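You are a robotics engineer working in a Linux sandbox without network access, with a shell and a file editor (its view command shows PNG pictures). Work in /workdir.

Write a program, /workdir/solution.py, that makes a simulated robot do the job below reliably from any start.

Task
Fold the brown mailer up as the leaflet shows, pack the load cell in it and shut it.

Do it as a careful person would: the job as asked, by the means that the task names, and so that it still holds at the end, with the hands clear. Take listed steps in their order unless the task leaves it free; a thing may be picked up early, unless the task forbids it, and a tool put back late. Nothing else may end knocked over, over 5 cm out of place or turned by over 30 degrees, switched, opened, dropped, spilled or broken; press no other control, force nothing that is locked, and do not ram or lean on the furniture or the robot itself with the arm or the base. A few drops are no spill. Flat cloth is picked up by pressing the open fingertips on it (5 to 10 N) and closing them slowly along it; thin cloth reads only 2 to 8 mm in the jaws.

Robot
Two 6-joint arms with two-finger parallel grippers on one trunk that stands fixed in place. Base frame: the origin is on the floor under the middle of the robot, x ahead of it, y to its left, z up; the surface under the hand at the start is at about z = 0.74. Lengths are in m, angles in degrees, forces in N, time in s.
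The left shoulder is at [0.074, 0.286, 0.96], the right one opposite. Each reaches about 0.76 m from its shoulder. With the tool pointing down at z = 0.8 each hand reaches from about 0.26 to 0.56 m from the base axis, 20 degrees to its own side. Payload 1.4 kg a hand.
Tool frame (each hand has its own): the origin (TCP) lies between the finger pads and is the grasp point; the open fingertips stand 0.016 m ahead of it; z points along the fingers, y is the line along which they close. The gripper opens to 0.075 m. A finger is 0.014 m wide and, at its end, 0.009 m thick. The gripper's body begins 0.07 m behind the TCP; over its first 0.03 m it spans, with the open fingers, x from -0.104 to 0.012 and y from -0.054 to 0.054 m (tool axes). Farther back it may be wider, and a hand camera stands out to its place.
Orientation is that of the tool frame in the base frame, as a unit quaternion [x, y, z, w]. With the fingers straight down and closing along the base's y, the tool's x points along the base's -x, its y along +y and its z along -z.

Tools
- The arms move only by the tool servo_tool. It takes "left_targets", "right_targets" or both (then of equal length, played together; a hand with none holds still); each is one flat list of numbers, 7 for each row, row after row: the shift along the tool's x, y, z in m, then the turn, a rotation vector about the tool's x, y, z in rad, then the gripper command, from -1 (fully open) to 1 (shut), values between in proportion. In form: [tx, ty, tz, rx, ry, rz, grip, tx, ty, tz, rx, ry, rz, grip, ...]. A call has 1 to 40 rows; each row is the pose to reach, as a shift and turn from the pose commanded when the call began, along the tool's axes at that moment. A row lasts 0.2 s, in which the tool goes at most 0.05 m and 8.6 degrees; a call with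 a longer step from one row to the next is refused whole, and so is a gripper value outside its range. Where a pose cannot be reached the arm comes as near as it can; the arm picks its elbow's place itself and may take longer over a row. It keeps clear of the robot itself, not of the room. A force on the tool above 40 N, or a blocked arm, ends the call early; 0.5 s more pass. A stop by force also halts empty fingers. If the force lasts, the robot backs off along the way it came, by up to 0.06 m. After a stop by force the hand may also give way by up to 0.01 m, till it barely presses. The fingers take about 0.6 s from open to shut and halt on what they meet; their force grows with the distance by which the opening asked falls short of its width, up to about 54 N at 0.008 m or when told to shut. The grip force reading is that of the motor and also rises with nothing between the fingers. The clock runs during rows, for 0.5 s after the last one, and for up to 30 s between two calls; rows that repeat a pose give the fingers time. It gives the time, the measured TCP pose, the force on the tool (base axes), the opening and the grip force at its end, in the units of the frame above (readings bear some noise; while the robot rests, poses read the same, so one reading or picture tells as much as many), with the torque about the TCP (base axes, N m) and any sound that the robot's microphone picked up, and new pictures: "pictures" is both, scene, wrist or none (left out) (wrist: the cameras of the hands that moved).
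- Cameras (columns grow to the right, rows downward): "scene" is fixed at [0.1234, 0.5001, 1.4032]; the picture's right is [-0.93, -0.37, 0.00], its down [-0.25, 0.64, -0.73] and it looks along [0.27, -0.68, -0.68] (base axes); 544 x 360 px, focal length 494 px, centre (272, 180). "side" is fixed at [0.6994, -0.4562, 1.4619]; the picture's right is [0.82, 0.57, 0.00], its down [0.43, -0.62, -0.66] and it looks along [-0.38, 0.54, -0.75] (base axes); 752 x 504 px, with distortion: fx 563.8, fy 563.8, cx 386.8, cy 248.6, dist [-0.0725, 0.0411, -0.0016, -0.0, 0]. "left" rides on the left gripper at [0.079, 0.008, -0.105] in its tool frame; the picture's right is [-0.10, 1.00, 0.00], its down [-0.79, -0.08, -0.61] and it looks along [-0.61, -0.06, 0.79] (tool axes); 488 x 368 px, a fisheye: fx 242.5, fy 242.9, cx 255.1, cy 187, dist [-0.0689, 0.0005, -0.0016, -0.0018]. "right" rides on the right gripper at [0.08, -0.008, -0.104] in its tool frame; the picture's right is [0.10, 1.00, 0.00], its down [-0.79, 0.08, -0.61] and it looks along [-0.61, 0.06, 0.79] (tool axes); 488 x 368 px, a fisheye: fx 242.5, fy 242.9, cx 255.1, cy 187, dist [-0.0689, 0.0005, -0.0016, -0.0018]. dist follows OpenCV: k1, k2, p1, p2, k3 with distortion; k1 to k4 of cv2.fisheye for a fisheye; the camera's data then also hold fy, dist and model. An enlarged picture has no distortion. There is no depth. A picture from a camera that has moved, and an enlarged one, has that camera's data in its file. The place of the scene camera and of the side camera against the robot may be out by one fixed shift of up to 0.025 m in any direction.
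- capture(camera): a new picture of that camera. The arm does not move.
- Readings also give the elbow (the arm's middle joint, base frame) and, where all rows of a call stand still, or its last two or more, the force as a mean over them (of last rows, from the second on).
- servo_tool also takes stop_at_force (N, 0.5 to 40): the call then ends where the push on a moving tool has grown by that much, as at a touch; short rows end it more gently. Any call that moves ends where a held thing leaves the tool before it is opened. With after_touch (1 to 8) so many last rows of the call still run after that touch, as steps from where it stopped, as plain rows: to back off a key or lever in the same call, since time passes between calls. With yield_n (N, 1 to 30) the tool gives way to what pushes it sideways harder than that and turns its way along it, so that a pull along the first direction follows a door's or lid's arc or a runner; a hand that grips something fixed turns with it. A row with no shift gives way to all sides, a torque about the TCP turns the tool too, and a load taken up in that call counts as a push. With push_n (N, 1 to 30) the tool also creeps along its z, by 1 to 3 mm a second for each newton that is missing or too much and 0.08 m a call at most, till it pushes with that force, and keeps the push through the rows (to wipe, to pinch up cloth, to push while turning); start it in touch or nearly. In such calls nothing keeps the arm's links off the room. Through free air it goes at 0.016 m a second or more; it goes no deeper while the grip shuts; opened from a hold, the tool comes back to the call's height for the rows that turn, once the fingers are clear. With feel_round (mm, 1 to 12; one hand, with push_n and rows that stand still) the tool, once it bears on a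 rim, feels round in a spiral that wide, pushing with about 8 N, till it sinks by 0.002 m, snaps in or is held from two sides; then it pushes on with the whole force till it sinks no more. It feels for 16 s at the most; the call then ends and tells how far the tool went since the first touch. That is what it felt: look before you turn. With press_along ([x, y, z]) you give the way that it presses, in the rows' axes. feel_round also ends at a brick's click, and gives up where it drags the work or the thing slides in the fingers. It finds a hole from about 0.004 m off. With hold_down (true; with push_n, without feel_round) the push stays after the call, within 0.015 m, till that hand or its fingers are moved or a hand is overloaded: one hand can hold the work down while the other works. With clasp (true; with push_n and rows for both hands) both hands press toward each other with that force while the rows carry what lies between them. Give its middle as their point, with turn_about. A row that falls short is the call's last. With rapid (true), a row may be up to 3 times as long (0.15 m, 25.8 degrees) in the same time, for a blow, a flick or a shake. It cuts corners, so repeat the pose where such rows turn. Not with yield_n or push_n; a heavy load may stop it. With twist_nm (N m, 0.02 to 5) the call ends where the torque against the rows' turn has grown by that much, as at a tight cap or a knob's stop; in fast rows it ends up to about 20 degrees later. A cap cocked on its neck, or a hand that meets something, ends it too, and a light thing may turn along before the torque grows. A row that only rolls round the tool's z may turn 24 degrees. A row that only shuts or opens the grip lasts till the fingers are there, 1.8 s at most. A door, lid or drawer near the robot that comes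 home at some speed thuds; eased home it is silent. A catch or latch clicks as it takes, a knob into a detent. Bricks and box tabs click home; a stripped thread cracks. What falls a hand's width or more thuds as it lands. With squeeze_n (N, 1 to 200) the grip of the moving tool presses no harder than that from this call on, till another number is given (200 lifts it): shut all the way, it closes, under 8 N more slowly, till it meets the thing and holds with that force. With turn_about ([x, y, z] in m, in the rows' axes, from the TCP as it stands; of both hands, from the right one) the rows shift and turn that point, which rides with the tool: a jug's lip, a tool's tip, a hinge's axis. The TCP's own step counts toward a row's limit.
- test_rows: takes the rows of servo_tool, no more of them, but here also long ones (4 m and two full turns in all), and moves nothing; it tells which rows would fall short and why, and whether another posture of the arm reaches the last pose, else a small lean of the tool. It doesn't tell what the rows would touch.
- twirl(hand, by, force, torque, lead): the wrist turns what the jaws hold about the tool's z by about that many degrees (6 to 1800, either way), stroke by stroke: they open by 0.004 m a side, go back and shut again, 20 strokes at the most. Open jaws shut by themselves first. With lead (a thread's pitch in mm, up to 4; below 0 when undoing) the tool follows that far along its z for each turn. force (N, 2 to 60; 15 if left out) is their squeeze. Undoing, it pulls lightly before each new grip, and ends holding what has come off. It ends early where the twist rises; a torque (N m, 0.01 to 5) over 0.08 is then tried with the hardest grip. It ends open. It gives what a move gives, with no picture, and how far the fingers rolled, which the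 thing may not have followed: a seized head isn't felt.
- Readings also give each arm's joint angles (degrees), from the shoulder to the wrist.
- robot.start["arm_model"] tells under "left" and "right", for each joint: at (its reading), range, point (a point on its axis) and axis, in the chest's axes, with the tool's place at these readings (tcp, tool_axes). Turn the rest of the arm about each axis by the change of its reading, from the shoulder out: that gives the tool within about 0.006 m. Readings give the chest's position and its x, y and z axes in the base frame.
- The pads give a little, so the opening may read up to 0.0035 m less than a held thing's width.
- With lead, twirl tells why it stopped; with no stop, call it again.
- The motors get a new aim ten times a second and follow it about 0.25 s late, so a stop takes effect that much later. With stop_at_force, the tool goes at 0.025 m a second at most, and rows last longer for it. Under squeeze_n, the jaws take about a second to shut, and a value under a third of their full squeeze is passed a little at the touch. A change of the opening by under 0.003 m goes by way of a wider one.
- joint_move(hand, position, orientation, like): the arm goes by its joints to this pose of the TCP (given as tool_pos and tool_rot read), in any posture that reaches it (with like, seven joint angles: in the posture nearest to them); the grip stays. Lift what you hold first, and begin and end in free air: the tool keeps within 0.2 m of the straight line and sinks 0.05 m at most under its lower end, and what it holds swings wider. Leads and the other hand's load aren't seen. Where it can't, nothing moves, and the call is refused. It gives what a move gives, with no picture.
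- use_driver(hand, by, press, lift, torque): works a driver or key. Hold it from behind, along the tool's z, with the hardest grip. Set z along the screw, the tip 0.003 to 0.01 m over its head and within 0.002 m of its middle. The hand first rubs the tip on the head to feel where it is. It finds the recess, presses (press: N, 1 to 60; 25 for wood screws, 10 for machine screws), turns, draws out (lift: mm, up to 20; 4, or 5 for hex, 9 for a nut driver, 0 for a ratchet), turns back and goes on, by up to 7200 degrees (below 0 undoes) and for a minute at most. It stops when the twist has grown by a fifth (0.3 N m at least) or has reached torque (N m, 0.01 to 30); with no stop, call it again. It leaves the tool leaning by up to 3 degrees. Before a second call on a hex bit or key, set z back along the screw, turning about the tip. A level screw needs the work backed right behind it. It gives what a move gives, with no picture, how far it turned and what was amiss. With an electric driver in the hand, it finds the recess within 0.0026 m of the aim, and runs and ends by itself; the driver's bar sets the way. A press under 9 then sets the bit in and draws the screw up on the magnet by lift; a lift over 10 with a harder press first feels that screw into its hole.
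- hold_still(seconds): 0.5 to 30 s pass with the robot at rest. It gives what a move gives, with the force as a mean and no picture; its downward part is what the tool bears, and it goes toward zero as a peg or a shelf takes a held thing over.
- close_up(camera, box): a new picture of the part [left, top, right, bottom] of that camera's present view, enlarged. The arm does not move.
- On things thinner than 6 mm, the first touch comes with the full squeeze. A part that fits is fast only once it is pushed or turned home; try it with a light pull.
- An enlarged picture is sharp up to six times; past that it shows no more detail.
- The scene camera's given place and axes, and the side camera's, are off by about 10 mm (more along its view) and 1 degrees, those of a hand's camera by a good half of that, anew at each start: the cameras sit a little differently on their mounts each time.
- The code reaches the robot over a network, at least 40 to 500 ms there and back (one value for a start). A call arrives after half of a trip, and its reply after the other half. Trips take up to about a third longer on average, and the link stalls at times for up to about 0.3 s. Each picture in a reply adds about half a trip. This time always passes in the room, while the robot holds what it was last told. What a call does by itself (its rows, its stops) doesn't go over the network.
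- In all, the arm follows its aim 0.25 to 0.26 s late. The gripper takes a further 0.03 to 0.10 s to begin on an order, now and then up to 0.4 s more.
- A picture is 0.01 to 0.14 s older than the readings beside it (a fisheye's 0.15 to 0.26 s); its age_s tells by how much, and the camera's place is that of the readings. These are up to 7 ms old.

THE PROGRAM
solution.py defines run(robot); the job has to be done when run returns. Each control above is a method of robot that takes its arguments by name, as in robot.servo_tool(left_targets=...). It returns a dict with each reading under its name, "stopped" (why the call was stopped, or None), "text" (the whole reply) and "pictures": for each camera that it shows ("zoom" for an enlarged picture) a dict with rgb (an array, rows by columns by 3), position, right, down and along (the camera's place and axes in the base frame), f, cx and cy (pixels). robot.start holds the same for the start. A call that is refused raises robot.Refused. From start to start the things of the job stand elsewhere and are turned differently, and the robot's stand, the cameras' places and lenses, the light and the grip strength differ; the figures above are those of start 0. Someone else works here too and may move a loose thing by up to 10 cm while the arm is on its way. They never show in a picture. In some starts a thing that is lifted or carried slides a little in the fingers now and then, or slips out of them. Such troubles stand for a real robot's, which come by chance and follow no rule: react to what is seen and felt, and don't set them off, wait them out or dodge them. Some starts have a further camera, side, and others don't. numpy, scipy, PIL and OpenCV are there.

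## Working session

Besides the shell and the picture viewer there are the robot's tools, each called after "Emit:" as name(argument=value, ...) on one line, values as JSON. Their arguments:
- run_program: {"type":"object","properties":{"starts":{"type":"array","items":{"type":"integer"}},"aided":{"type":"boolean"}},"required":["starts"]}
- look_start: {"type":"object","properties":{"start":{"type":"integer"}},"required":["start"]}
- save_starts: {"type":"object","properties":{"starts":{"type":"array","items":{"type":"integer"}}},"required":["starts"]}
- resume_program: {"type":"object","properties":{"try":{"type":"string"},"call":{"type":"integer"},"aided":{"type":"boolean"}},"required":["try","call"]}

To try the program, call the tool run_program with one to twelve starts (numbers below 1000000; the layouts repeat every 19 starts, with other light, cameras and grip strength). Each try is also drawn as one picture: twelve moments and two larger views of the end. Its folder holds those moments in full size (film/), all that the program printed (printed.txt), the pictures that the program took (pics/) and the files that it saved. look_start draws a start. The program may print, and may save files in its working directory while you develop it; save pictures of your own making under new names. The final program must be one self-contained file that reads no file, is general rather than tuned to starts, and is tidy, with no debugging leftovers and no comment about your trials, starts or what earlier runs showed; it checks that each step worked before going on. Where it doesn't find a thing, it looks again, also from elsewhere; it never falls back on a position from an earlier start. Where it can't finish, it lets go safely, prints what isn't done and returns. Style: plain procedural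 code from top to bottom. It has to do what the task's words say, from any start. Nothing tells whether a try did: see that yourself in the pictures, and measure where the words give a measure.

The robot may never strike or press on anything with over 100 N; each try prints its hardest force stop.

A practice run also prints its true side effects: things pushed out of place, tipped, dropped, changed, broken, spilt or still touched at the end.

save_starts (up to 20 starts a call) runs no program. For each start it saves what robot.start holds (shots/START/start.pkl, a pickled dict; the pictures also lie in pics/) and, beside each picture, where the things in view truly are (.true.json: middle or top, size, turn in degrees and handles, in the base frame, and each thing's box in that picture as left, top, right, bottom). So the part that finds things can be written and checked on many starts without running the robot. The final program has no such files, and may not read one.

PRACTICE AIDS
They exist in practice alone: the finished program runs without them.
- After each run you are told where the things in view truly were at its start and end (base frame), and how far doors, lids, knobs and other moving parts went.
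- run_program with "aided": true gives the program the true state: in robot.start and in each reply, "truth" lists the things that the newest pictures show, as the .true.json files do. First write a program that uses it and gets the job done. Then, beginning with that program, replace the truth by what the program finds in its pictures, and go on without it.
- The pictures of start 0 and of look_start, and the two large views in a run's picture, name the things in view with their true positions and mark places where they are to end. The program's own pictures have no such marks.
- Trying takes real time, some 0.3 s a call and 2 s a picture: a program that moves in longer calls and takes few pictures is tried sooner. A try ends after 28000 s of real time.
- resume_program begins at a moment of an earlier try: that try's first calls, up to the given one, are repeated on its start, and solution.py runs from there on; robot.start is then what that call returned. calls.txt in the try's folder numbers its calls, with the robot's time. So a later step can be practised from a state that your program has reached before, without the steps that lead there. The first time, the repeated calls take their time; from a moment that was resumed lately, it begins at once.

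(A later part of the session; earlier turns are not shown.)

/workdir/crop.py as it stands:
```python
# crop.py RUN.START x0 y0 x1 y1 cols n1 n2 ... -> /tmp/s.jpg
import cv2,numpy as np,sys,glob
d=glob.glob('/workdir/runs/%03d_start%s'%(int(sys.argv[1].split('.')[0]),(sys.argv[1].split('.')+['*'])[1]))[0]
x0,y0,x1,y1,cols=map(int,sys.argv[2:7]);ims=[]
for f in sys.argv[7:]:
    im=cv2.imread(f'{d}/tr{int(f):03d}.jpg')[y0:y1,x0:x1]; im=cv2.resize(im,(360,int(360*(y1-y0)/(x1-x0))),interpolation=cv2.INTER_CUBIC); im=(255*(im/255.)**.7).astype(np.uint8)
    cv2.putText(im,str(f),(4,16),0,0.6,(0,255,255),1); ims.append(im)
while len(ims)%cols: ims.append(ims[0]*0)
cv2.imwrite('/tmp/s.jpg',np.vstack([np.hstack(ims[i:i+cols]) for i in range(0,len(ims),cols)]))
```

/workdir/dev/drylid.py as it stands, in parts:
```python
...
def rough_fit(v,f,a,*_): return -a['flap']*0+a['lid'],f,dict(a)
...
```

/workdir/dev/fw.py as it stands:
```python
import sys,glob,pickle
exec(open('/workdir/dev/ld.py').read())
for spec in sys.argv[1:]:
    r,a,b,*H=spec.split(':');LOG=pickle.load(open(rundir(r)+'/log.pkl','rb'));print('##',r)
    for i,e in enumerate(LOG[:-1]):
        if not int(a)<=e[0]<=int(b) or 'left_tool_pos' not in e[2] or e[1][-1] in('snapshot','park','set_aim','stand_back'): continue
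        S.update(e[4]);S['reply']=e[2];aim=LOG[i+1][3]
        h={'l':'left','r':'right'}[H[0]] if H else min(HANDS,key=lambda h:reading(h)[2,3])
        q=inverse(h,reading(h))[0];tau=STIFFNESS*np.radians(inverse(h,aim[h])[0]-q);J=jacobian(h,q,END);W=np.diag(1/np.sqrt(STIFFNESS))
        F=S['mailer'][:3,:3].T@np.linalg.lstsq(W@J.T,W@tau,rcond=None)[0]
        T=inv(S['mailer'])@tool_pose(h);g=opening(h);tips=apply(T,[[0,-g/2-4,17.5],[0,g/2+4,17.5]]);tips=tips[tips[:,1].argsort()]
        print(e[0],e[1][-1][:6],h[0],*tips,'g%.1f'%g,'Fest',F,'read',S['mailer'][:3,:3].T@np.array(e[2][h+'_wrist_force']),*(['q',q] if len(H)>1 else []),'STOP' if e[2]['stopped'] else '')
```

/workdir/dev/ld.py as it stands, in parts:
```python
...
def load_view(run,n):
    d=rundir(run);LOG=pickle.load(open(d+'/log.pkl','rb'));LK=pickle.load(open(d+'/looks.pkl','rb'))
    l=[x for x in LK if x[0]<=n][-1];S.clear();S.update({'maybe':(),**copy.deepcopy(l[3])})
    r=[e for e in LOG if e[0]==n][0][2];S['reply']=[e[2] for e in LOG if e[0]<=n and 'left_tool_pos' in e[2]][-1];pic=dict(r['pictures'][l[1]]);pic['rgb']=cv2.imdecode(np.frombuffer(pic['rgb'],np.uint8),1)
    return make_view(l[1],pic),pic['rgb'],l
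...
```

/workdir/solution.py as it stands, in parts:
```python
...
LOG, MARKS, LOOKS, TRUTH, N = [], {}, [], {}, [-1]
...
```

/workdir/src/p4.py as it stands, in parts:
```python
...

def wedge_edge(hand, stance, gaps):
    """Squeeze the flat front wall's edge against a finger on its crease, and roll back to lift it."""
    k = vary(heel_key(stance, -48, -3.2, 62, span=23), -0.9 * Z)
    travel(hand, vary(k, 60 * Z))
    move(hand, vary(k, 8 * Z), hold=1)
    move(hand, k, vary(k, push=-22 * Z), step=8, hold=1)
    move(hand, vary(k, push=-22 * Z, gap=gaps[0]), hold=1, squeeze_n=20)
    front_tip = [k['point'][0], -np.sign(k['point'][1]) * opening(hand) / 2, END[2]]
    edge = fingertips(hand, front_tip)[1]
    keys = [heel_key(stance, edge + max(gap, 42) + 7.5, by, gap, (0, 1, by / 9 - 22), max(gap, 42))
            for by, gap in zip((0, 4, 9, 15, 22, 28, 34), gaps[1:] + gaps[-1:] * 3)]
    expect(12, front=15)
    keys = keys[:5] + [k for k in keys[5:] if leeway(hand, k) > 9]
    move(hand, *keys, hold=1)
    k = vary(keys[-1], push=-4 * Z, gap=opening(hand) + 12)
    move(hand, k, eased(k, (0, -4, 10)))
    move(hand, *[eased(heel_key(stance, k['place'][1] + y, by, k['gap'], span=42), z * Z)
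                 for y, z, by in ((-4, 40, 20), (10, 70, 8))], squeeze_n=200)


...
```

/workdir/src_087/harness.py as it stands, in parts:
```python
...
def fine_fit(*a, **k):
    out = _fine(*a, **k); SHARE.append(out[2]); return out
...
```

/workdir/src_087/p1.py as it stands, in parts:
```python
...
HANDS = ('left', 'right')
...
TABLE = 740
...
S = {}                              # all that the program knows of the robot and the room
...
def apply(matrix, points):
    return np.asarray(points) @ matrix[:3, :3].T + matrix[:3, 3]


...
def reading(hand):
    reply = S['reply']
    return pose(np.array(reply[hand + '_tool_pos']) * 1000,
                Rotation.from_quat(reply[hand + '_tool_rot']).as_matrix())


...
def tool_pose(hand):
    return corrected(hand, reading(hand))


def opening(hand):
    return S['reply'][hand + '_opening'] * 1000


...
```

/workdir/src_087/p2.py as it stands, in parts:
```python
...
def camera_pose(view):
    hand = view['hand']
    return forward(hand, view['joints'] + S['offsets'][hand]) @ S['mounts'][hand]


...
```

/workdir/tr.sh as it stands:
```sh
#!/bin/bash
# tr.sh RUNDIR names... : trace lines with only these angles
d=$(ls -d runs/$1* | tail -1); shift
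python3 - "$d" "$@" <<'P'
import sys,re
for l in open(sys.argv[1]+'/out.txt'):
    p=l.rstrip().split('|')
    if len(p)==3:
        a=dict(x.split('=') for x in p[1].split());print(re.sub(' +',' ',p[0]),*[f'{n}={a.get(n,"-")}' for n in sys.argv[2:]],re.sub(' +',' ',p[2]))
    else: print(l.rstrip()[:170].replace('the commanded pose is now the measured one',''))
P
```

```bash
cd /workdir; ./tr.sh 088_start22 flap back lid front wingL wingR | sed -n '/pack the load/,$p' | head -70; ./tr.sh 088_start14 front | head -60
```

```text
== 11 pack the load cell call 332 t 816.0
  335 look r [438  95 -88] [  9.5 -16.7  -1.9] front=80/79 back=86/87 q 0.98
  337 disc True [ 1. -1.] 1.03 [ -1.6 -31.4]
  340 disc True [-2. -1.] 0.79 [ -3.6 -32.4]
  ! 343 ['carry_cell'] stopped stopped in row 4 (right hand): the held thing left the tool; 
>> 346 Trying to pack the load cell: the load cell slipped out.
  354 look r [439  94 -88] [  9.8 -18.4  -2.2] front=80/79 back=86/87 q 0.95
  356 disc False [24.  0.] 0.02 [-90.5  72.4]
  358 disc False [ 0. 14.] 0.32 [-134.  422.]
  360 disc False [-24. -20.] 0.00 [-176.   12.]
  362 disc True [5. 0.] 1.00 [ -1. -32.]
  365 disc True [-3.  0.] 0.81 [ -4. -32.]
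  374 look r [440  94 -88] [ 10.8 -18.1  -2. ] front=80/79 back=84/87 q 0.96
  376 disc True [1. 3.] 1.09 [ 12.2 -17.7]
== 12 shut the lid call 376 t 922.7
  379 look l [437  93 -88] [  7.9 -19.3  -2.4] front=80/79 back=85/87 q 0.93
  386 look r [440  95 -88] [  9.6 -16.7  -2.1] front=79/79 back=87/87 q 0.96
 401 turn_lid:1821 r[51 45 85] g3.3  flap=- back=87 lid=- front=- wingL=- wingR=172  [427 111 741] -87.0 0
  406 look l [436  92 -90] [  8.6 -19.4  -2.6] front=79/79 back=86/87 lid=0/-1 wingR=170/172 q 0.94
 422 leave_wing:1807 l[-51 45 93] g4.4  flap=- back=86 lid=- front=- wingL=172 wingR=172  [423 111 741] -87.0 0
 424 leave_wing:1808 l[-51 43 93] g12.3  flap=- back=86 lid=- front=- wingL=152 wingR=172  [424 112 741] -87.0 0
 426 leave_wing:1809 l[-52 26 91] g51.3  flap=- back=86 lid=- front=- wingL=100 wingR=172  [424 112 741] -87.0 0
 428 leave_wing:1811 l[-119 26 96] g51.3  flap=- back=86 lid=- front=- wingL=100 wingR=172  [424 112 741] -87.0 0
 430 leave_wing:1812 l[-140 25 161] g51.3  flap=- back=86 lid=- front=79 wingL=100 wingR=172  [424 112 741] -87.0 0
  432 look l [432  92 -90] [  8.3 -19.5  -3.1] front=79/79 back=85/86 wingL=97/100 q 0.95
 434 turn_lid:1821 r[54 21 82] g3.3  flap=- back=92 lid=25 front=78 wingL=100 wingR=172  [424 105 742] -91.0 0
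  436 look l [434  86 -93] [  9.8 -19.3  -2.4] front=78/78 back=93/92 lid=23/25 q 1.00
 439 fold_flap:1888 l[ 8 11 171] g0.0  flap=- back=92 lid=25 front=78 wingL=100 wingR=172  [424 104 741] -91.0 0
 441 fold_flap:1891 l[ 8 -5 160] g5.4 r[48 24 82] g3.3  flap=7 back=92 lid=25 front=78 wingL=100 wingR=172  [424 104 741] -91.0 0
 443 fold_flap:1891 l[ 8 -3 160] g19.2 r[47 22 81] g3.3  flap=8 back=92 lid=26 front=78 wingL=100 wingR=172  [421 104 741] -90.0 0
 445 fold_flap:1891 l[ 8 -6 157] g19.2 r[47 22 81] g3.3  flap=12 back=92 lid=27 front=78 wingL=100 wingR=172  [421 104 741] -90.0 0
 447 fold_flap:1891 l[ 8 -4 155] g33.2 r[47 20 81] g3.0  flap=16 back=92 lid=28 front=78 wingL=100 wingR=172  [419 104 741] -90.0 0
 449 fold_flap:1891 l[ 8 -8 151] g33.1 r[47 20 81] g3.0  flap=25 back=92 lid=28 front=78 wingL=100 wingR=172  [419 104 741] -90.0 0
 451 fold_flap:1891 l[ 8 -8 134] g48.1 r[46 18 81] g3.1  flap=56 back=92 lid=28 front=78 wingL=100 wingR=172  [418 105 741] -89.0 0
 453 fold_flap:1891 l[ 7 -7 124] g48.1 r[46 17 81] g3.1  flap=73 back=92 lid=28 front=78 wingL=100 wingR=172  [418 105 741] -89.0 0
 455 fold_flap:1891 l[ 7 -2 114] g48.2 r[44 15 81] g3.1  flap=97 back=92 lid=27 front=78 wingL=100 wingR=172  [418 105 741] -89.0 0
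 457 fold_flap:1891 l[ 7 5 107] g48.3 r[44 15 81] g3.1  flap=118 back=92 lid=27 front=78 wingL=100 wingR=172  [418 105 741] -89.0 0
 459 fold_flap:1893 l[ 7 2 106] g28.5  flap=127 back=92 lid=26 front=78 wingL=100 wingR=172  [420 105 741] -91.0 0
 461 fold_flap:1895 l[ 8 -2 105] g28.3 r[46 19 81] g3.4  flap=123 back=92 lid=26 front=78 wingL=100 wingR=172  [420 105 741] -91.0 0
 463 leave_wing:1807 r[46 19 84] g3.4  flap=125 back=92 lid=25 front=78 wingL=100 wingR=172  [420 104 741] -92.0 0
 465 leave_wing:1808 r[46 18 82] g12.1  flap=124 back=92 lid=26 front=78 wingL=100 wingR=162  [420 104 741] -94.0 0
 467 leave_wing:1809 r[47 4 75] g52.3  flap=123 back=92 lid=26 front=78 wingL=100 wingR=136  [419 105 741] -96.0 0
 469 leave_wing:1811 r[116 2 72] g52.3  flap=123 back=92 lid=26 front=78 wingL=100 wingR=136  [419 105 741] -96.0 0
 471 leave_wing:1812 r[136 1 140] g52.3  flap=123 back=92 lid=26 front=78 wingL=100 wingR=136  [419 105 741] -96.0 0
 474 tuck_flap_in:1906 l[ 7 -32 56] g28.2  flap=118 back=92 lid=77 front=78 wingL=100 wingR=104  [419 104 741] -96.0 0
 476 tuck_flap_in:1910 l[ 6 -44 66] g60.2  flap=94 back=92 lid=74 front=78 wingL=100 wingR=103  [414 103 741] -99.0 0
  482 look l [ 424   86 -101] [  9.8 -17.3  -2.4] front=78/78 back=93/92 lid=51/52 flap=64/73 wingR=97/103 q 0.76 0.97
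>> 482 Trying to shut the lid: the lid does not stay shut.
  489 look l [ 423   86 -102] [  9.1 -17.   -3.1] front=76/78 back=93/92 q 0.93
  492 look l [ 423   86 -102] [  9.3 -16.6  -3.1] front=76/78 back=93/92 q 0.92
  497 look r [ 424   88 -101] [  9.9 -15.5  -2.4] front=78/78 back=91/92 q 1.00
  ! 503 ['settle'] stopped stopped in row 5 (right hand): the held thing left the tool; 
 510 turn_lid:1821 r[ 50 47 101] g3.7  flap=39 back=- lid=14 front=- wingL=100 wingR=172  [414 103 741] -99.0 0
  517 look l [ 425   86 -102] [ 11.1 -16.6  -1.8] front=77/78 back=81/79 lid=-2/16 flap=60/39 wingR=170/172 q 0.74 0.74 0.93
 519 turn_lid:1821 r[50 22 95] g3.7  flap=38 back=79 lid=40 front=78 wingL=100 wingR=172  [413 104 741] -101.0 0
  521 look l [ 427   87 -103] [ 14.2 -17.   -2. ] front=72/78 back=86/79 lid=32/40 q 0.83
 524 fold_flap:1888 l[ 12 5 159] g42.0  flap=38 back=79 lid=40 front=78 wingL=100 wingR=172  [413 104 741] -101.0 0
 526 fold_flap:1891 l[ 12 0 139] g47.7 r[51 21 94] g3.7  flap=49 back=79 lid=40 front=78 wingL=100 wingR=172  [413 104 741] -101.0 0
 528 fold_flap:1891 l[ 12 0 129] g47.7 r[51 22 93] g3.9  flap=62 back=78 lid=41 front=78 wingL=100 wingR=172  [413 104 742] -101.0 1
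 530 fold_flap:1891 l[ 12 0 127] g47.6 r[51 22 93] g3.9  flap=66 back=78 lid=41 front=78 wingL=100 wingR=172  [413 104 742] -101.0 1
 532 fold_flap:1891 l[ 11 2 115] g47.9 r[50 20 91] g3.8  flap=85 back=78 lid=41 front=78 wingL=100 wingR=172  [413 104 741] -101.0 0
 534 fold_flap:1891 l[ 12 4 110] g48.0 r[50 19 90] g3.7  flap=91 back=78 lid=42 front=78 wingL=100 wingR=172  [414 104 742] -101.0 0
 536 fold_flap:1891 l[ 11 5 109] g48.0 r[50 19 90] g3.7  flap=92 back=78 lid=42 front=78 wingL=100 wingR=172  [414 104 742] -101.0 0
 538 fold_flap:1891 l[ 11 5 109] g48.1 r[50 19 89] g3.7  flap=92 back=78 lid=43 front=78 wingL=100 wingR=172  [414 104 742] -102.0 1
 540 fold_flap:1893 l[ 9 15 102] g28.5  flap=124 back=78 lid=44 front=78 wingL=100 wingR=172  [422 105 741] -108.0 0
 542 fold_flap:1895 l[ 11 12 102] g27.9 r[52 23 89] g4.1  flap=122 back=78 lid=44 front=78 wingL=100 wingR=172  [422 105 741] -108.0 0
 544 leave_wing:1807 r[51 23 92] g3.8  flap=122 back=78 lid=44 front=78 wingL=100 wingR=172  [422 104 741] -108.0 0
 546 leave_wing:1808 r[52 21 89] g11.8  flap=120 back=78 lid=45 front=78 wingL=100 wingR=148  [422 105 741] -108.0 0
 548 leave_wing:1809 r[52 6 82] g52.2  flap=120 back=78 lid=45 front=78 wingL=100 wingR=126  [422 105 741] -108.0 0
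 550 leave_wing:1811 r[122 5 76] g52.2  flap=119 back=78 lid=46 front=78 wingL=100 wingR=124  [422 105 741] -108.0 0
layout 14 {'miss': False}
== 0 find the blank call 0 t 0.0
== 1 calibrate the arms call 10 t 12.2
  cal 13 worst 1.7 [-1.8 -0.3  0.4  1.7 -1.4 -0.5] [ 1.3  0.1  0.2 -0.1  1.6 -1.5] q 0.845771144278607
== 2 set the load cell aside call 39 t 82.8 {'tape': -36, 'near': 148, 'left': 428, 'far': 532}
  42 disc True [ 2. -8.] 1.23 [-7.  5.]
  45 disc True [1. 0.] 0.95 [-6.  5.]
  54 disc True [0. 1.] 1.01 [-3.1  4.8]
== 3 raise the front wall call 55 t 127.8
  58 look l [239 209 -66] [-5.6  1.5  1. ]  q 0.98
  67 look l [289 207 -66] [-5.6  2.2  0.5]  q 0.98
  75 look l [294 207 -65] [-5.7  2.2  0.5]  q 0.99
  83 look l [297 206 -65] [-6.3  1.4  0.7]  q 0.99
  92 look l [299 206 -67] [-5.   3.2  0.8] front=14/0 q 0.94
  103 look l [299 206 -67] [-5.5  3.   0.5] front=23/0 q 0.93
  111 look l [298 205 -68] [-5.8  1.6  0.5] front=17/0 q 0.90
  122 look l [299 204 -68] [-4.9  2.9  1.1] front=20/0 q 0.93
  133 look l [299 203 -68] [-5.2  3.1  0.8] front=24/0 q 0.94
  144 look l [297 202 -68] [-5.9  2.8  0.8] front=41/0 q 0.92
  155 look l [298 202 -69] [-4.8  2.6  0.4] front=37/0 q 0.93
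  166 look l [298 201 -69] [-5.   2.9  0.6] front=40/0 q 0.92
  177 look l [299 200 -70] [-4.8  2.5  1. ] front=38/0 q 0.93
  188 look l [299 200 -71] [-4.8  3.4  1. ] front=33/1 q 0.93
  196 look l [298 199 -71] [-5.6  2.1  0.8] front=32/1 q 0.92
  207 look l [301 199 -72] [-5.2  3.   0.9] front=32/2 q 0.94
  218 look l [301 197 -72] [-5.8  1.9  0.6] front=35/1 q 0.93
>> 218 Trying to raise the front wall: the front wall does not come up.
  226 look l [301 197 -73] [-6.1  2.1  0.3] front=35/1 q 0.94
  235 look l [297 197 -73] [-5.8  2.5  0.3] front=34/1 q 0.93
  243 look l [297 197 -73] [-5.7  2.2  0.4] front=36/1 q 0.93
  251 look l [297 197 -73] [-5.5  2.2  0.4] front=33/1 q 0.94
  259 look l [297 197 -73] [-5.8  2.2  0.4] front=34/1 q 0.94
  267 look l [298 197 -73] [-5.3  1.7  0.4] front=33/1 q 0.93
  278 look l [299 197 -74] [-5.   2.5  0.3] front=30/2 q 0.94
  289 look l [298 197 -74] [-4.7  3.1  1.3] front=33/1 q 0.93
  300 look l [298 197 -75] [-5.6  2.5  1.2] front=34/2 q 0.94
  309 look l [295 197 -75] [-6.   1.5  1. ] front=34/2 q 0.93
CRASH     reply = note(S['robot'].servo_tool(pictures='none', **targets, **options))
                 ~~~~~~~~~~~~~~~~~~~~~^^^^^^^^^^^^^^^^^^^^^^^^^^^^^^^^^^^^^^^
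  File "solution.py", line 2046, in call
    if MARKS and N[0] - MARKS[max(MARKS)][1] > BUDGET: raise RuntimeError('budget')
                                                       ^^^^^^^^^^^^^^^^^^^^^^^^^^^^
RuntimeError: budget
```

```bash
cd /workdir; python3 - <<'E'
import cv2,numpy as np
a=[cv2.imread(f) for f in ['runs/088_start28/look283.jpg','runs/088_start28/look305.jpg','runs/088_start14/look083.jpg','runs/088_start14/look144.jpg']]
cv2.imwrite('/tmp/s.jpg',np.vstack([np.hstack(a[:2]),np.hstack(a[2:])]))
E
```

```text
(no output)
```

View /tmp/s.jpg

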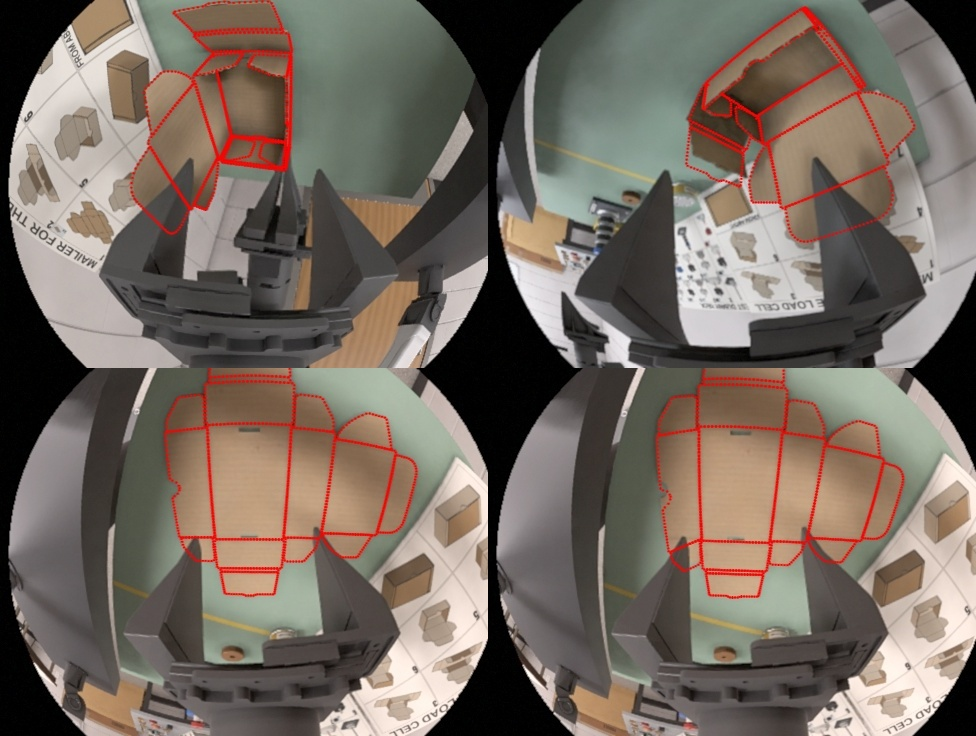

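```bash
cd /workdir; sed -n '/^def rough_fit/,/^def find_blank/p' src/p2.py; grep -n "^def " src/p2.py src/p1.py; cat dev/ld.py
```

```text
def rough_fit(view, frame, angles, spreads, slack):
    """Search over the mailer's place on the table and the angles named in spreads; gives the best score, too."""
    camera, names = inv(camera_pose(view)), list(spreads)
    start = np.r_[planar(frame), [angles.get(name, 0) for name in names]]
    spread = np.r_[slack, slack, slack / 3, list(spreads.values())]

    def score(v, edges):
        frames = placed_panels(camera @ on_table(*v[:3]), {**angles, **dict(zip(names, v[3:]))})
        total = overlap(view, frames) - 40 * (((v - start) / spread) ** 2).sum()
        return total + 6 * edge_support(view, frames) if edges else total

    def best_of(v, changes, edges):
        return max((v + change for change in changes), key=lambda trial: score(trial, edges))

    axes = np.eye(len(start))
    bends = dict(zip(names, axes[3:]))
    shears = [(bends[PANELS[name][0]] - bends[name], spreads[name]) for name in names if PANELS[name][0] in names]
    shifts = product(*[np.linspace(-1, 1, 7) * 2.5 * slack] * 2, np.linspace(-1, 1, 5) * 0.7 * slack)
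    v = best_of(start, [np.array(shift) @ axes[:3] for shift in shifts], False)
    for step, edges in ((10, False), (5, False), (2.5, False), (2, True), (1, True)):
        for _ in range(2):
            for axis in axes[:3] * [[1], [1], [0.5]]:
                v = best_of(v, np.outer([0, -step, step], axis), edges)
        for axis, width in list(zip(axes[3:], spread[3:])) + shears:
            nearby = np.array([0, -2, -1, 1, 2]) * step
            trials = (start - v) @ unit(axis) / norm(axis) + np.arange(-2.5 * width, 2.5 * width + 1, 5)
            v = best_of(v, np.outer(np.r_[nearby, trials] if step in (10, 2) else nearby, axis), edges)
    return score(v, True), on_table(*v[:3]), {**angles, **dict(zip(names, v[3:]))}


def silhouette(view, frames):
    """The rim points that stand against the backdrop, with their panels, pixels and outward normals."""
    places, steps, owners = FINE_RIM
    turns = frames[owners, :3, :3]
    points, along = place_points(frames, places, owners), np.einsum('nij,nj->ni', turns, unit(steps))
    outward = unit(np.cross(along, points))
    outward *= np.sign((outward * np.cross(along, turns[:, :, 2])).sum(1, keepdims=True))
    places = places + np.outer(np.sign((outward * turns[:, :, 2]).sum(1)), [0, 0, CARD / 2])
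    points = place_points(frames, places, owners)
    free = np.all([np.isinf(first_hit(frames, points + outward * d, [-CARD / 2, CARD / 2])) for d in (2, 5)], 0)
    pixels = project(view['lens'], points)
    normals = unit((project(view['lens'], points + along) - pixels)[:, ::-1] * [1, -1])
    normals *= np.sign((normals * (project(view['lens'], points + outward) - pixels)).sum(1, keepdims=True))
    free &= sample(view['open'], pixels[:, None] + np.array([[-4], [4]]) * normals[:, None]).min(1) > 0.9
    return places[free], owners[free], pixels[free], normals[free]


def find_edges(view, pixels, normals, reach):
    """How far along each normal the card ends in the picture, and whether it is found to."""
    steps = np.arange(-reach - 3, reach + 3.1, 0.5)
    line = pixels[:, None] + steps[:, None] * normals[:, None]
    backdrop, evidence = sample(view['backdrop'], line), sample(view['evidence'], line)
    rise, steps = backdrop[:, 8:-4] - backdrop[:, 4:-8], steps[6:-6]
    fits = (evidence[:, :-12] > 0.3) & (evidence[:, 12:] < -0.3)
    score = np.where(fits, rise, 0) * np.exp(-0.5 * (steps / reach) ** 2)
    i, j = np.arange(len(pixels)), np.clip(score.argmax(1), 1, len(steps) - 2)
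    a, b, c = rise[i, j - 1], rise[i, j], rise[i, j + 1]
    offsets = steps[j] + 0.25 * np.clip((c - a) / np.maximum(2 * b - a - c, 1e-6), -2, 2)
    return offsets, score[i, j] > 0.025 * view['level']


def fine_fit(view, frame, angles, names, level=True):
    """Pull the model's silhouette onto the card's edges; also gives the share of it that agrees."""
    camera = inv(camera_pose(view))
    spread = np.r_[[10, 10, 0.3, 0.1, 0.1, 3] if level else [20, 20, 20, 8, 8, 8], [1.5] * len(names)]

    def model(v):
        return frame @ twist(v), {**angles, **{name: angles[name] + d for name, d in zip(names, v[6:])}}

    def panels(v):
        there, bent = model(v)
        return placed_panels(camera @ there, bent)

    v = np.zeros(len(spread))
    for reach in (8, 5, 3, 3) if level else (20, 14, 9, 6, 4, 3, 3):
        places, owners, pixels, normals = silhouette(view, panels(v))
        if len(places) < 40:
            return frame, angles, 0
        offsets, found = find_edges(view, pixels, normals, reach)
        moved = [project(view['lens'], place_points(panels(v + d), places, owners)) for d in np.eye(len(v)) / 100]
        slopes = ((np.array(moved) - pixels) * normals).sum(2).T * 100
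        change = np.zeros(len(v))
        for _ in range(5):
            weighted = slopes.T * found / (1 + ((offsets - slopes @ change) / (0.2 * reach)) ** 2)
            change = np.linalg.solve(weighted @ slopes + np.diag(spread ** -2), weighted @ offsets - v / spread ** 2)
        v = v + change
    return *model(v), np.mean(found & (abs(offsets - slopes @ change) < 1.5))


src/p2.py:8:def stated_camera(picture):
src/p2.py:13:def project(lens, points):
src/p2.py:21:def sample(image, pixels):
src/p2.py:27:def white_balance(picture):
src/p2.py:38:def hidden_by_hands(hand, picture):
src/p2.py:50:def make_view(hand, picture):
src/p2.py:75:def camera_pose(view):
src/p2.py:80:def from_above(views, layer, height=0, grid=GRID):
src/p2.py:91:def find_blank(view):
src/p2.py:111:def find_work_area(views):
src/p2.py:130:def round_edges(view, grid, height):
src/p2.py:141:def find_disc(views, grid, height):
src/p2.py:158:def overlap(view, frames):
src/p2.py:168:def edge_support(view, frames):
src/p2.py:182:def rough_fit(view, frame, angles, spreads, slack):
src/p2.py:212:def silhouette(view, frames):
src/p2.py:229:def find_edges(view, pixels, normals, reach):
src/p2.py:243:def fine_fit(view, frame, angles, names, level=True):
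src/p1.py:33:def cos(a):
src/p1.py:37:def sin(a):
src/p1.py:41:def rx(a):
src/p1.py:46:def ry(a):
src/p1.py:51:def rz(a):
src/p1.py:56:def spin(vector):
src/p1.py:60:def spin_of(turn):
src/p1.py:64:def pose(place, turn=np.eye(3)):
src/p1.py:70:def twist(v):
src/p1.py:74:def apply(matrix, points):
src/p1.py:78:def on_table(x, y, yaw):
src/p1.py:82:def azimuth(v):
src/p1.py:86:def planar(frame):
src/p1.py:90:def wrap(a):
src/p1.py:94:def unit(v):
src/p1.py:107:def shoulder(hand):
src/p1.py:111:def forward(hand, q):
src/p1.py:123:def inverse(hand, tool):
src/p1.py:143:def jacobian(hand, q, point):
src/p1.py:150:def hand_boxes(gap):
src/p1.py:162:def arm_points(hand, tool):
src/p1.py:174:def hand_corners(tool, gap):
src/p1.py:179:def box_distance(points, middles, halves):
src/p1.py:184:def reading(hand):
src/p1.py:190:def corrected(hand, tool):
src/p1.py:195:def tool_pose(hand):
src/p1.py:199:def opening(hand):
src/p1.py:205:def mirror(outline):
src/p1.py:209:def lay_out_panels():
src/p1.py:240:def rim_points(spacing):
src/p1.py:261:def panel_frames(angles):
src/p1.py:271:def placed_panels(frame, angles):
src/p1.py:275:def place_points(frames, points, owners):
src/p1.py:279:def first_hit(frames, points, faces):
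import sys,glob,pickle,copy
for f in 'p1 p2 p3 p4'.split(): exec(compile(open(f'/workdir/src/{f}.py').read(),f,'exec'))
np.set_printoptions(suppress=True,linewidth=200,precision=0)
def rundir(r): return glob.glob('/workdir/runs/%03d_start%s'%(int(r.split('.')[0]),(r.split('.')+['*'])[1]))[0]
def fake(dx=0,dy=0):
    S.clear();S.update(angles=dict.fromkeys(PANELS,0),unsure={},holds={},offsets={h:np.zeros(6) for h in HANDS},area=dict(near=160+dx,far=620+dx,left=222+dy,tape=-250+dy));S['mailer']=on_table(415,max(S['area']['tape']+260,40),-89)
def card_points(angles,skip=()):
    P=[];F=panel_frames(angles)
    for i,(n,(_,_,_,o)) in enumerate(PANELS.items()):
        if n in skip: continue
        g=np.mgrid[-200:200:6,-100:230:6].reshape(2,-1).T
        ins=STENCILS[i][(g[:,1]+150)*2,(g[:,0]+200)*2]>0
        pts=np.r_[np.c_[g[ins],np.zeros(ins.sum())],FINE_RIM[0][FINE_RIM[2]==i]]
        P.append(apply(F[n],pts))
    return np.vstack(P)
def clear(k,P,first=2):
    T=inv(S['mailer'])@key_pose(k);m,h=hand_boxes(k['gap'])
    return box_distance(apply(inv(T),P),m[first:],h[first:])-1.4
def load_view(run,n):
    d=rundir(run);LOG=pickle.load(open(d+'/log.pkl','rb'));LK=pickle.load(open(d+'/looks.pkl','rb'))
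    l=[x for x in LK if x[0]<=n][-1];S.clear();S.update({'maybe':(),**copy.deepcopy(l[3])})
    r=[e for e in LOG if e[0]==n][0][2];S['reply']=[e[2] for e in LOG if e[0]<=n and 'left_tool_pos' in e[2]][-1];pic=dict(r['pictures'][l[1]]);pic['rgb']=cv2.imdecode(np.frombuffer(pic['rgb'],np.uint8),1)
    return make_view(l[1],pic),pic['rgb'],l
def draw(view, rgb, frame, angles):
    im = (255 * (rgb[..., ::-1] / 255.) ** .75).astype(np.uint8).copy()
    F = placed_panels(inv(camera_pose(view)) @ frame, angles); P = place_points(F, FINE_RIM[0], FINE_RIM[2])
    for u in project(view['lens'], P[first_hit(F, P, [0]) > .97]) * 16: cv2.circle(im, tuple(np.int32(u).tolist()), 10, (0, 0, 255), -1, cv2.LINE_AA, 4)
    return im
def log_view(LOG,n,hand=None):
    e=[e for e in LOG if e[0]==n][0];hand=hand or list(e[2]['pictures'])[0]
    S['reply']=[x[2] for x in LOG if x[0]<=n and 'left_tool_pos' in x[2]][-1];pic=dict(e[2]['pictures'][hand]);pic['rgb']=cv2.imdecode(np.frombuffer(pic['rgb'],np.uint8),1)
    return make_view(hand,pic),pic['rgb']
def bgr(rgb): return (255*(rgb[...,::-1]/255.)**.75).astype(np.uint8)
def g3(a): return np.dstack([np.uint8(np.clip(a,0,1)*255)]*3)
```

```bash
cd /workdir; cat > /tmp/t1.py <<'E'
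exec(open('/workdir/dev/ld.py').read())
import time
np.set_printoptions(precision=2)
for run,ns in (('88.14',(92,103,111,144,218)),):
  for n in ns:
    view,rgb,l=load_view(run,n)
    cam=(inv(S['mailer'])@camera_pose(view))[:3,3]
    print(run,n,'cam',cam,'prior',S['angles']['front'],S['unsure'])
    for f,sp in ((S['angles']['front'],S['unsure'].get('front',5)),(0,3),(35,5)):
        t=time.time()
        sc,fr,an=rough_fit(view,S['mailer'],{**S['angles'],'front':f},{'front':sp},10)
        fr,an2,sh=fine_fit(view,fr,an,['front'])
        print('   ',round(f),round(sc),round(an['front']),round(an2['front']),'%.2f'%sh,'%.1fs'%(time.time()-t))
E
python3 /tmp/t1.py; python3 dev/fw.py 88.14:75:92:l | cut -c1-150
```

```text
88.14 92 cam [-102.27    0.73  259.43] prior 15 {'front': 12}
    15 40596 15 14 0.94 0.9s
    0 40602 -2 0 0.99 0.8s
    35 40507 38 38 0.93 0.7s
88.14 103 cam [-103.23   -4.21  260.12] prior 36.81875382234804 {'front': 16}
    37 40473 23 23 0.93 0.9s
    0 40573 2 2 0.99 0.9s
    35 40342 32 33 0.92 0.8s
88.14 111 cam [-104.42   -4.29  258.99] prior 22.612661291773446 {}
    23 40933 18 17 0.91 0.9s
    0 41056 2 2 0.98 0.6s
    35 40750 35 36 0.91 0.9s
88.14 144 cam [-102.98   -3.91  259.14] prior 44.92116712214677 {'front': 16}
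    45 40460 42 41 0.92 1.0s
    0 40586 0 1 0.99 0.9s
    35 40470 38 38 0.92 0.5s
88.14 218 cam [-100.82   -9.18  258.73] prior 52.18477312325256 {'front': 16}
    52 40705 36 35 0.93 0.8s
    0 40861 0 2 0.99 0.8s
    35 40838 36 35 0.93 0.8s
## 88.14
77 slide_ l [-1. 27. 74.] [-7. 33. 74.] g0.1 Fest [-0.  0. -0.] read [-1. -1.  0.] 
78 slide_ l [ 2. 29. 13.] [-4. 35. 13.] g0.1 Fest [-1.  0. -1.] read [-0. -0.  2.] 
79 slide_ l [ 2. 30.  3.] [-4. 35.  3.] g0.1 Fest [-0.  0. -5.] read [-1. -2.  6.] 
80 press_ l [ 3. 34.  4.] [-3. 40.  4.] g0.1 Fest [ 0.  2. -5.] read [-2. -4.  5.] 
81 slide_ l [ 2. 32. 71.] [-4. 38. 71.] g0.1 Fest [0. 0. 2.] read [ 2.  2. -3.] 
84 wedge_ l [  39. -102.   63.] [ 39. -32.  67.] g62.1 Fest [-0.  0. -0.] read [-0.  0.  1.] 
85 wedge_ l [  40. -102.   11.] [ 39. -32.  15.] g62.1 Fest [-0.  0. -1.] read [-7. -2.  3.] 
86 wedge_ l [  42. -102.    3.] [ 43. -33.   5.] g61.2 Fest [ -1.  -1. -23.] read [-3.  1. 24.] 
87 wedge_ l [ 43. -99.   3.] [ 42. -39.   4.] g51.3 Fest [ -1.  -1. -22.] read [-2.  1. 22.] 
88 wedge_ l [ 41. -85.  21.] [ 42. -42.   5.] g38.6 Fest [ -0.  -1. -19.] read [-5. -3. 20.] 
89 wedge_ l [  35. -101.   36.] [ 35. -47.  14.] g50.5 Fest [ 1. -0.  1.] read [ 5.  3. -2.] 
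90 wedge_ l [ 38. -92.  83.] [ 38. -34.  74.] g50.5 Fest [ 0. -0.  1.] read [ 5.  2. -1.] 
```

```bash
cd /workdir; cat > /tmp/t2.py <<'E'
exec(open('/workdir/dev/ld.py').read())
np.set_printoptions(precision=1)
for d in sorted(glob.glob('/workdir/runs/08[4-8]_start*')):
    try: LOG=pickle.load(open(d+'/log.pkl','rb'));LK=pickle.load(open(d+'/looks.pkl','rb'))
    except: continue
    W=[e for e in LOG if e[1] and e[1][-1]=='wedge_edge' and 'left_tool_pos' in e[2]]
    groups=[]
    for e in W:
        if groups and e[0]-groups[-1][-1][0]<=1: groups[-1].append(e)
        else: groups.append([e])
    for g in groups:
        if len(g)<6: continue
        e=g[-4];S.update(e[4]);S['reply']=e[2];h=min(HANDS,key=lambda h:reading(h)[2,3])
        T=inv(S['mailer'])@tool_pose(h);gp=opening(h)
        tips=apply(T,[[sx*7,sy*(gp/2+3),17.5] for sy in(-1,1) for sx in (-1,1)]).reshape(2,2,3);low=np.array([t[t[:,2].argmin()] for t in tips]);low=low[low[:,1].argsort()]
        S['reply']=g[-3][2];g2=opening(h)
        nxt=[l for l in LK if l[0]>g[-1][0]][0][4];fr=[t['now'] for n,t in nxt.items() if 'front wall' in n]
        print(d[-11:].replace('_start','.'),e[0],h[0],'aside %.0f'%np.degrees(np.arcsin(T[0,2])),'cam',int(T[0,0]>0),low[0],low[1],'g %.1f %.1f'%(gp,g2),'->',np.round(fr))
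E
python3 /tmp/t2.py
```

```text
084.13 50 l aside -0 cam 1 [ 21.  -99.2  -3.7] [ 21.2 -41.6  -1.4] g 51.7 38.5 -> [10.]
084.14 109 l aside -27 cam 0 [ 49.4 -98.6  -0.1] [ 48.8 -41.8   1.5] g 50.8 38.9 -> [0.]
084.14 129 l aside -27 cam 0 [ 49.6 -97.9  -0.2] [ 48.8 -44.3   1.3] g 47.7 38.2 -> [0.]
084.14 138 l aside -27 cam 0 [ 48.8 -98.5   0. ] [ 48.4 -45.9   1.3] g 46.6 39.6 -> [4.]
084.14 147 l aside -27 cam 0 [ 50.  -98.6  -0.2] [ 49.4 -41.6   1.4] g 51.1 42.2 -> [7.]
084.15 74 l aside 0 cam 0 [  8.5 -98.5  -3.5] [  8.2 -40.4  -1.4] g 52.2 38.3 -> [9.]
084.17 50 l aside -0 cam 1 [ 19.5 -98.3  -3.8] [ 19.6 -39.9  -1.2] g 52.5 39.0 -> [12.]
084.18 62 l aside -1 cam 1 [  21.5 -104.5   -2.9] [ 21.6 -46.4  -1.4] g 52.1 41.7 -> [12.]
/084.2 62 r aside -14 cam 0 [  18.5 -102.6   -3.9] [ 18.9 -44.2  -2.3] g 52.4 42.1 -> [12.]
/084.4 62 l aside -0 cam 1 [ 22.3 -98.9  -4.5] [ 22.5 -41.3  -2.2] g 51.6 41.0 -> [12.]
/084.6 73 l aside 14 cam 1 [-48.9 -99.2  -2.7] [-48.1 -41.   -0.2] g 52.2 41.0 -> [14.]
/084.8 62 l aside -14 cam 0 [ 49.4 -98.7  -1.3] [ 49.2 -42.    0.9] g 50.7 41.5 -> [12.]
/084.9 73 l aside -14 cam 0 [ 49.1 -98.8   0.3] [ 49.1 -42.    2.1] g 50.8 42.5 -> [11.]
086.11 62 l aside 14 cam 1 [-18.4 -97.6  -2.6] [-18.2 -40.3  -0.2] g 51.4 42.1 -> [12.]
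086.13 50 l aside -0 cam 1 [ 20.7 -98.8  -3.7] [ 20.9 -40.8  -1.5] g 52.1 39.1 -> [11.]
086.15 74 l aside 0 cam 0 [  8.5 -98.4  -3.9] [  8.6 -41.6  -1.9] g 50.9 39.8 -> [11.]
086.16 62 l aside -14 cam 0 [ 18.7 -99.2  -1.6] [ 18.6 -41.8   0.3] g 51.4 41.3 -> [12.]
086.17 50 l aside 0 cam 1 [  6.1 -97.7  -3.4] [  6.3 -39.5  -0.7] g 52.2 38.1 -> [10.]
086.17 59 l aside -1 cam 1 [ 19.2 -95.3  -3.6] [ 19.3 -40.9  -1.1] g 48.4 41.1 -> [20.]
086.18 62 l aside -0 cam 1 [  21.5 -104.6   -3.1] [ 21.6 -46.3  -1.7] g 52.3 42.0 -> [12.]
/086.2 62 r aside -14 cam 0 [  17.7 -102.8   -3.9] [ 18.2 -44.5  -2.3] g 52.3 41.2 -> [12.]
/086.4 62 l aside 0 cam 1 [  8.1 -99.   -4.5] [  8.1 -40.2  -2.4] g 52.9 38.4 -> [11.]
/086.8 62 l aside -14 cam 0 [ 49.3 -99.8  -1.5] [ 49.1 -41.4   0.5] g 52.4 41.6 -> [12.]
/086.9 73 l aside -14 cam 0 [ 49.  -99.4   0.3] [ 48.9 -42.1   2.3] g 51.3 42.6 -> [12.]
/087.0 74 r aside -0 cam 1 [-37.  -99.8  -3.4] [-37.1 -41.4  -1.5] g 52.4 41.9 -> [13.]
/087.1 62 r aside 14 cam 0 [ -19.1 -100.2   -3.9] [-19.1 -42.3  -1.8] g 51.9 41.9 -> [12.]
087.10 62 l aside -0 cam 0 [ -9.8 -99.4  -1.3] [ -9.9 -41.9   0.7] g 51.6 41.1 -> [12.]
087.12 62 l aside -0 cam 0 [ 23.8 -97.2  -2.9] [ 23.7 -39.9  -0.5] g 51.4 44.5 -> [14.]
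087.13 50 l aside -0 cam 1 [ 21.1 -99.4  -3.7] [ 21.3 -40.9  -1.6] g 52.5 38.0 -> [10.]
087.14 90 l aside -27 cam 0 [ 50.2 -98.2  -0.7] [ 50.2 -41.2   0.8] g 51.0 39.1 -> [0.]
087.14 99 l aside -27 cam 0 [ 48.7 -98.   -0.5] [ 48.4 -45.    0.8] g 47.1 40.1 -> [0.]
087.14 108 l aside -27 cam 0 [ 50.2 -98.4  -0.7] [ 49.3 -46.5   0.6] g 46.0 42.0 -> [6.]
087.14 117 l aside -27 cam 0 [ 48.4 -98.9  -0.9] [ 48.4 -41.7   0.6] g 51.2 41.4 -> [9.]
087.17 50 l aside -1 cam 1 [ 19.3 -98.9  -3.5] [ 19.5 -41.   -0.8] g 52.0 43.3 -> [9.]
/087.3 70 l aside -14 cam 1 [ -10.5 -103.7   -2. ] [-10.2 -45.3  -0.7] g 52.4 42.7 -> [11.]
/087.5 70 l aside -14 cam 0 [  19.6 -104.    -4.3] [ 20.4 -45.1  -3. ] g 53.0 41.2 -> [12.]
/087.6 73 l aside 14 cam 1 [-49.4 -99.   -3.1] [-48.6 -41.1  -0.3] g 52.0 43.2 -> [15.]
/087.7 74 r aside -14 cam 1 [-10.  -99.2  -2.5] [-10.1 -41.9  -0.3] g 51.4 41.7 -> [11.]
/087.9 73 l aside -14 cam 0 [ 48.7 -98.5   0.1] [ 48.6 -41.3   2. ] g 51.2 41.0 -> [12.]
088.14 87 l aside -27 cam 0 [ 48.9 -97.6  -0.3] [ 48.5 -40.3   1.2] g 51.3 38.6 -> [0.]
088.17 50 l aside -0 cam 1 [ 19.8 -98.   -3.5] [ 19.8 -40.6  -1. ] g 51.4 40.5 -> [12.]
088.17 59 l aside -14 cam 1 [ 15.9 -95.   -4.1] [ 16.  -42.1  -1.9] g 46.9 42.0 -> [21.]
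088.20 62 r aside 14 cam 0 [-20.7 -98.9  -3.9] [-20.9 -41.4  -2. ] g 51.6 43.0 -> [11.]
088.21 62 r aside -14 cam 0 [  18.2 -101.5   -3.8] [ 18.8 -43.5  -2.2] g 52.0 37.9 -> [11.]
088.22 70 l aside -14 cam 1 [ -10.1 -104.3   -1.9] [ -9.9 -46.   -0.7] g 52.3 42.1 -> [12.]
088.23 62 l aside -0 cam 1 [ 21.4 -99.4  -4.1] [ 21.4 -41.5  -1.9] g 51.9 42.0 -> [12.]
088.24 50 l aside -14 cam 0 [  19.7 -104.3   -4.4] [ 20.1 -45.6  -3.1] g 52.7 41.9 -> [11.]
088.26 77 r aside -14 cam 1 [ -9.5 -98.5  -2.7] [ -9.7 -41.   -0.4] g 51.5 40.9 -> [12.]
088.27 62 l aside -15 cam 0 [ 45.9 -98.3  -1.6] [ 45.6 -40.2   0.4] g 52.2 41.3 -> [12.]
088.28 71 l aside -14 cam 0 [ 48.4 -98.9  -0.5] [ 48.3 -40.4   1.4] g 52.5 44.8 -> [13.]
088.29 70 l aside 1 cam 0 [-21.2 -98.7  -1.2] [-21.3 -40.3   0.7] g 52.4 40.7 -> [13.]
088.31 62 l aside -0 cam 0 [ 23.4 -97.9  -2.6] [ 23.2 -40.7  -0.1] g 51.2 42.4 -> [12.]
```

```bash
cd /workdir; python3 dev/fw.py 88.22:472:481:l 88.21:440:470:l | cut -c1-150 | grep -E 'tuck|shut|##'; cat > /tmp/t3.py <<'E'
exec(open('/workdir/dev/ld.py').read())
np.set_printoptions(precision=1)
for d in sorted(glob.glob('/workdir/runs/088_start*')):
    M=pickle.load(open(d+'/marks.pkl','rb'))
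    if 12 in M:
        st=M[12][0];print(d[-7:],apply(inv(st['mailer']),[*st['cell'],TABLE]))
E
python3 /tmp/t3.py; python3 crop.py 88.22 250 100 560 400 4 461 471 474 476; tail -5 runs/088_start22/printed.txt
```

```text
## 88.22
473 tuck_f l [  7. -47.  45.] [  7. -18.  67.] g28.2 Fest [ 0.  1. -3.] read [-0. -1.  3.] 
475 tuck_f l [  6. -78.  66.] [  6. -10.  66.] g60.2 Fest [ 1. -1. -2.] read [-0. -2.  2.] 
477 shut_l l [  6. -81.  52.] [  5. -13.  51.] g60.2 Fest [ 1. -2. -9.] read [ 0. -1.  8.] 
478 shut_l l [-18. -80. 122.] [-18. -12. 121.] g60.2 Fest [-0. -0.  2.] read [-0.  1. -1.] 
## 88.21
start21 [-3.  1.  0.]
start22 [-7.2  5.7  0. ]
start23 [-11.4   0.5   0. ]
start24 [-6.7 -0.6  0. ]
start26 [-9.4  0.1  0. ]
start27 [-9.5  3.1  0. ]
start29 [-9.6  5.   0. ]
start31 [-6.2  0.1  0. ]
```

View /workdir/runs/088_start22/look482.jpg

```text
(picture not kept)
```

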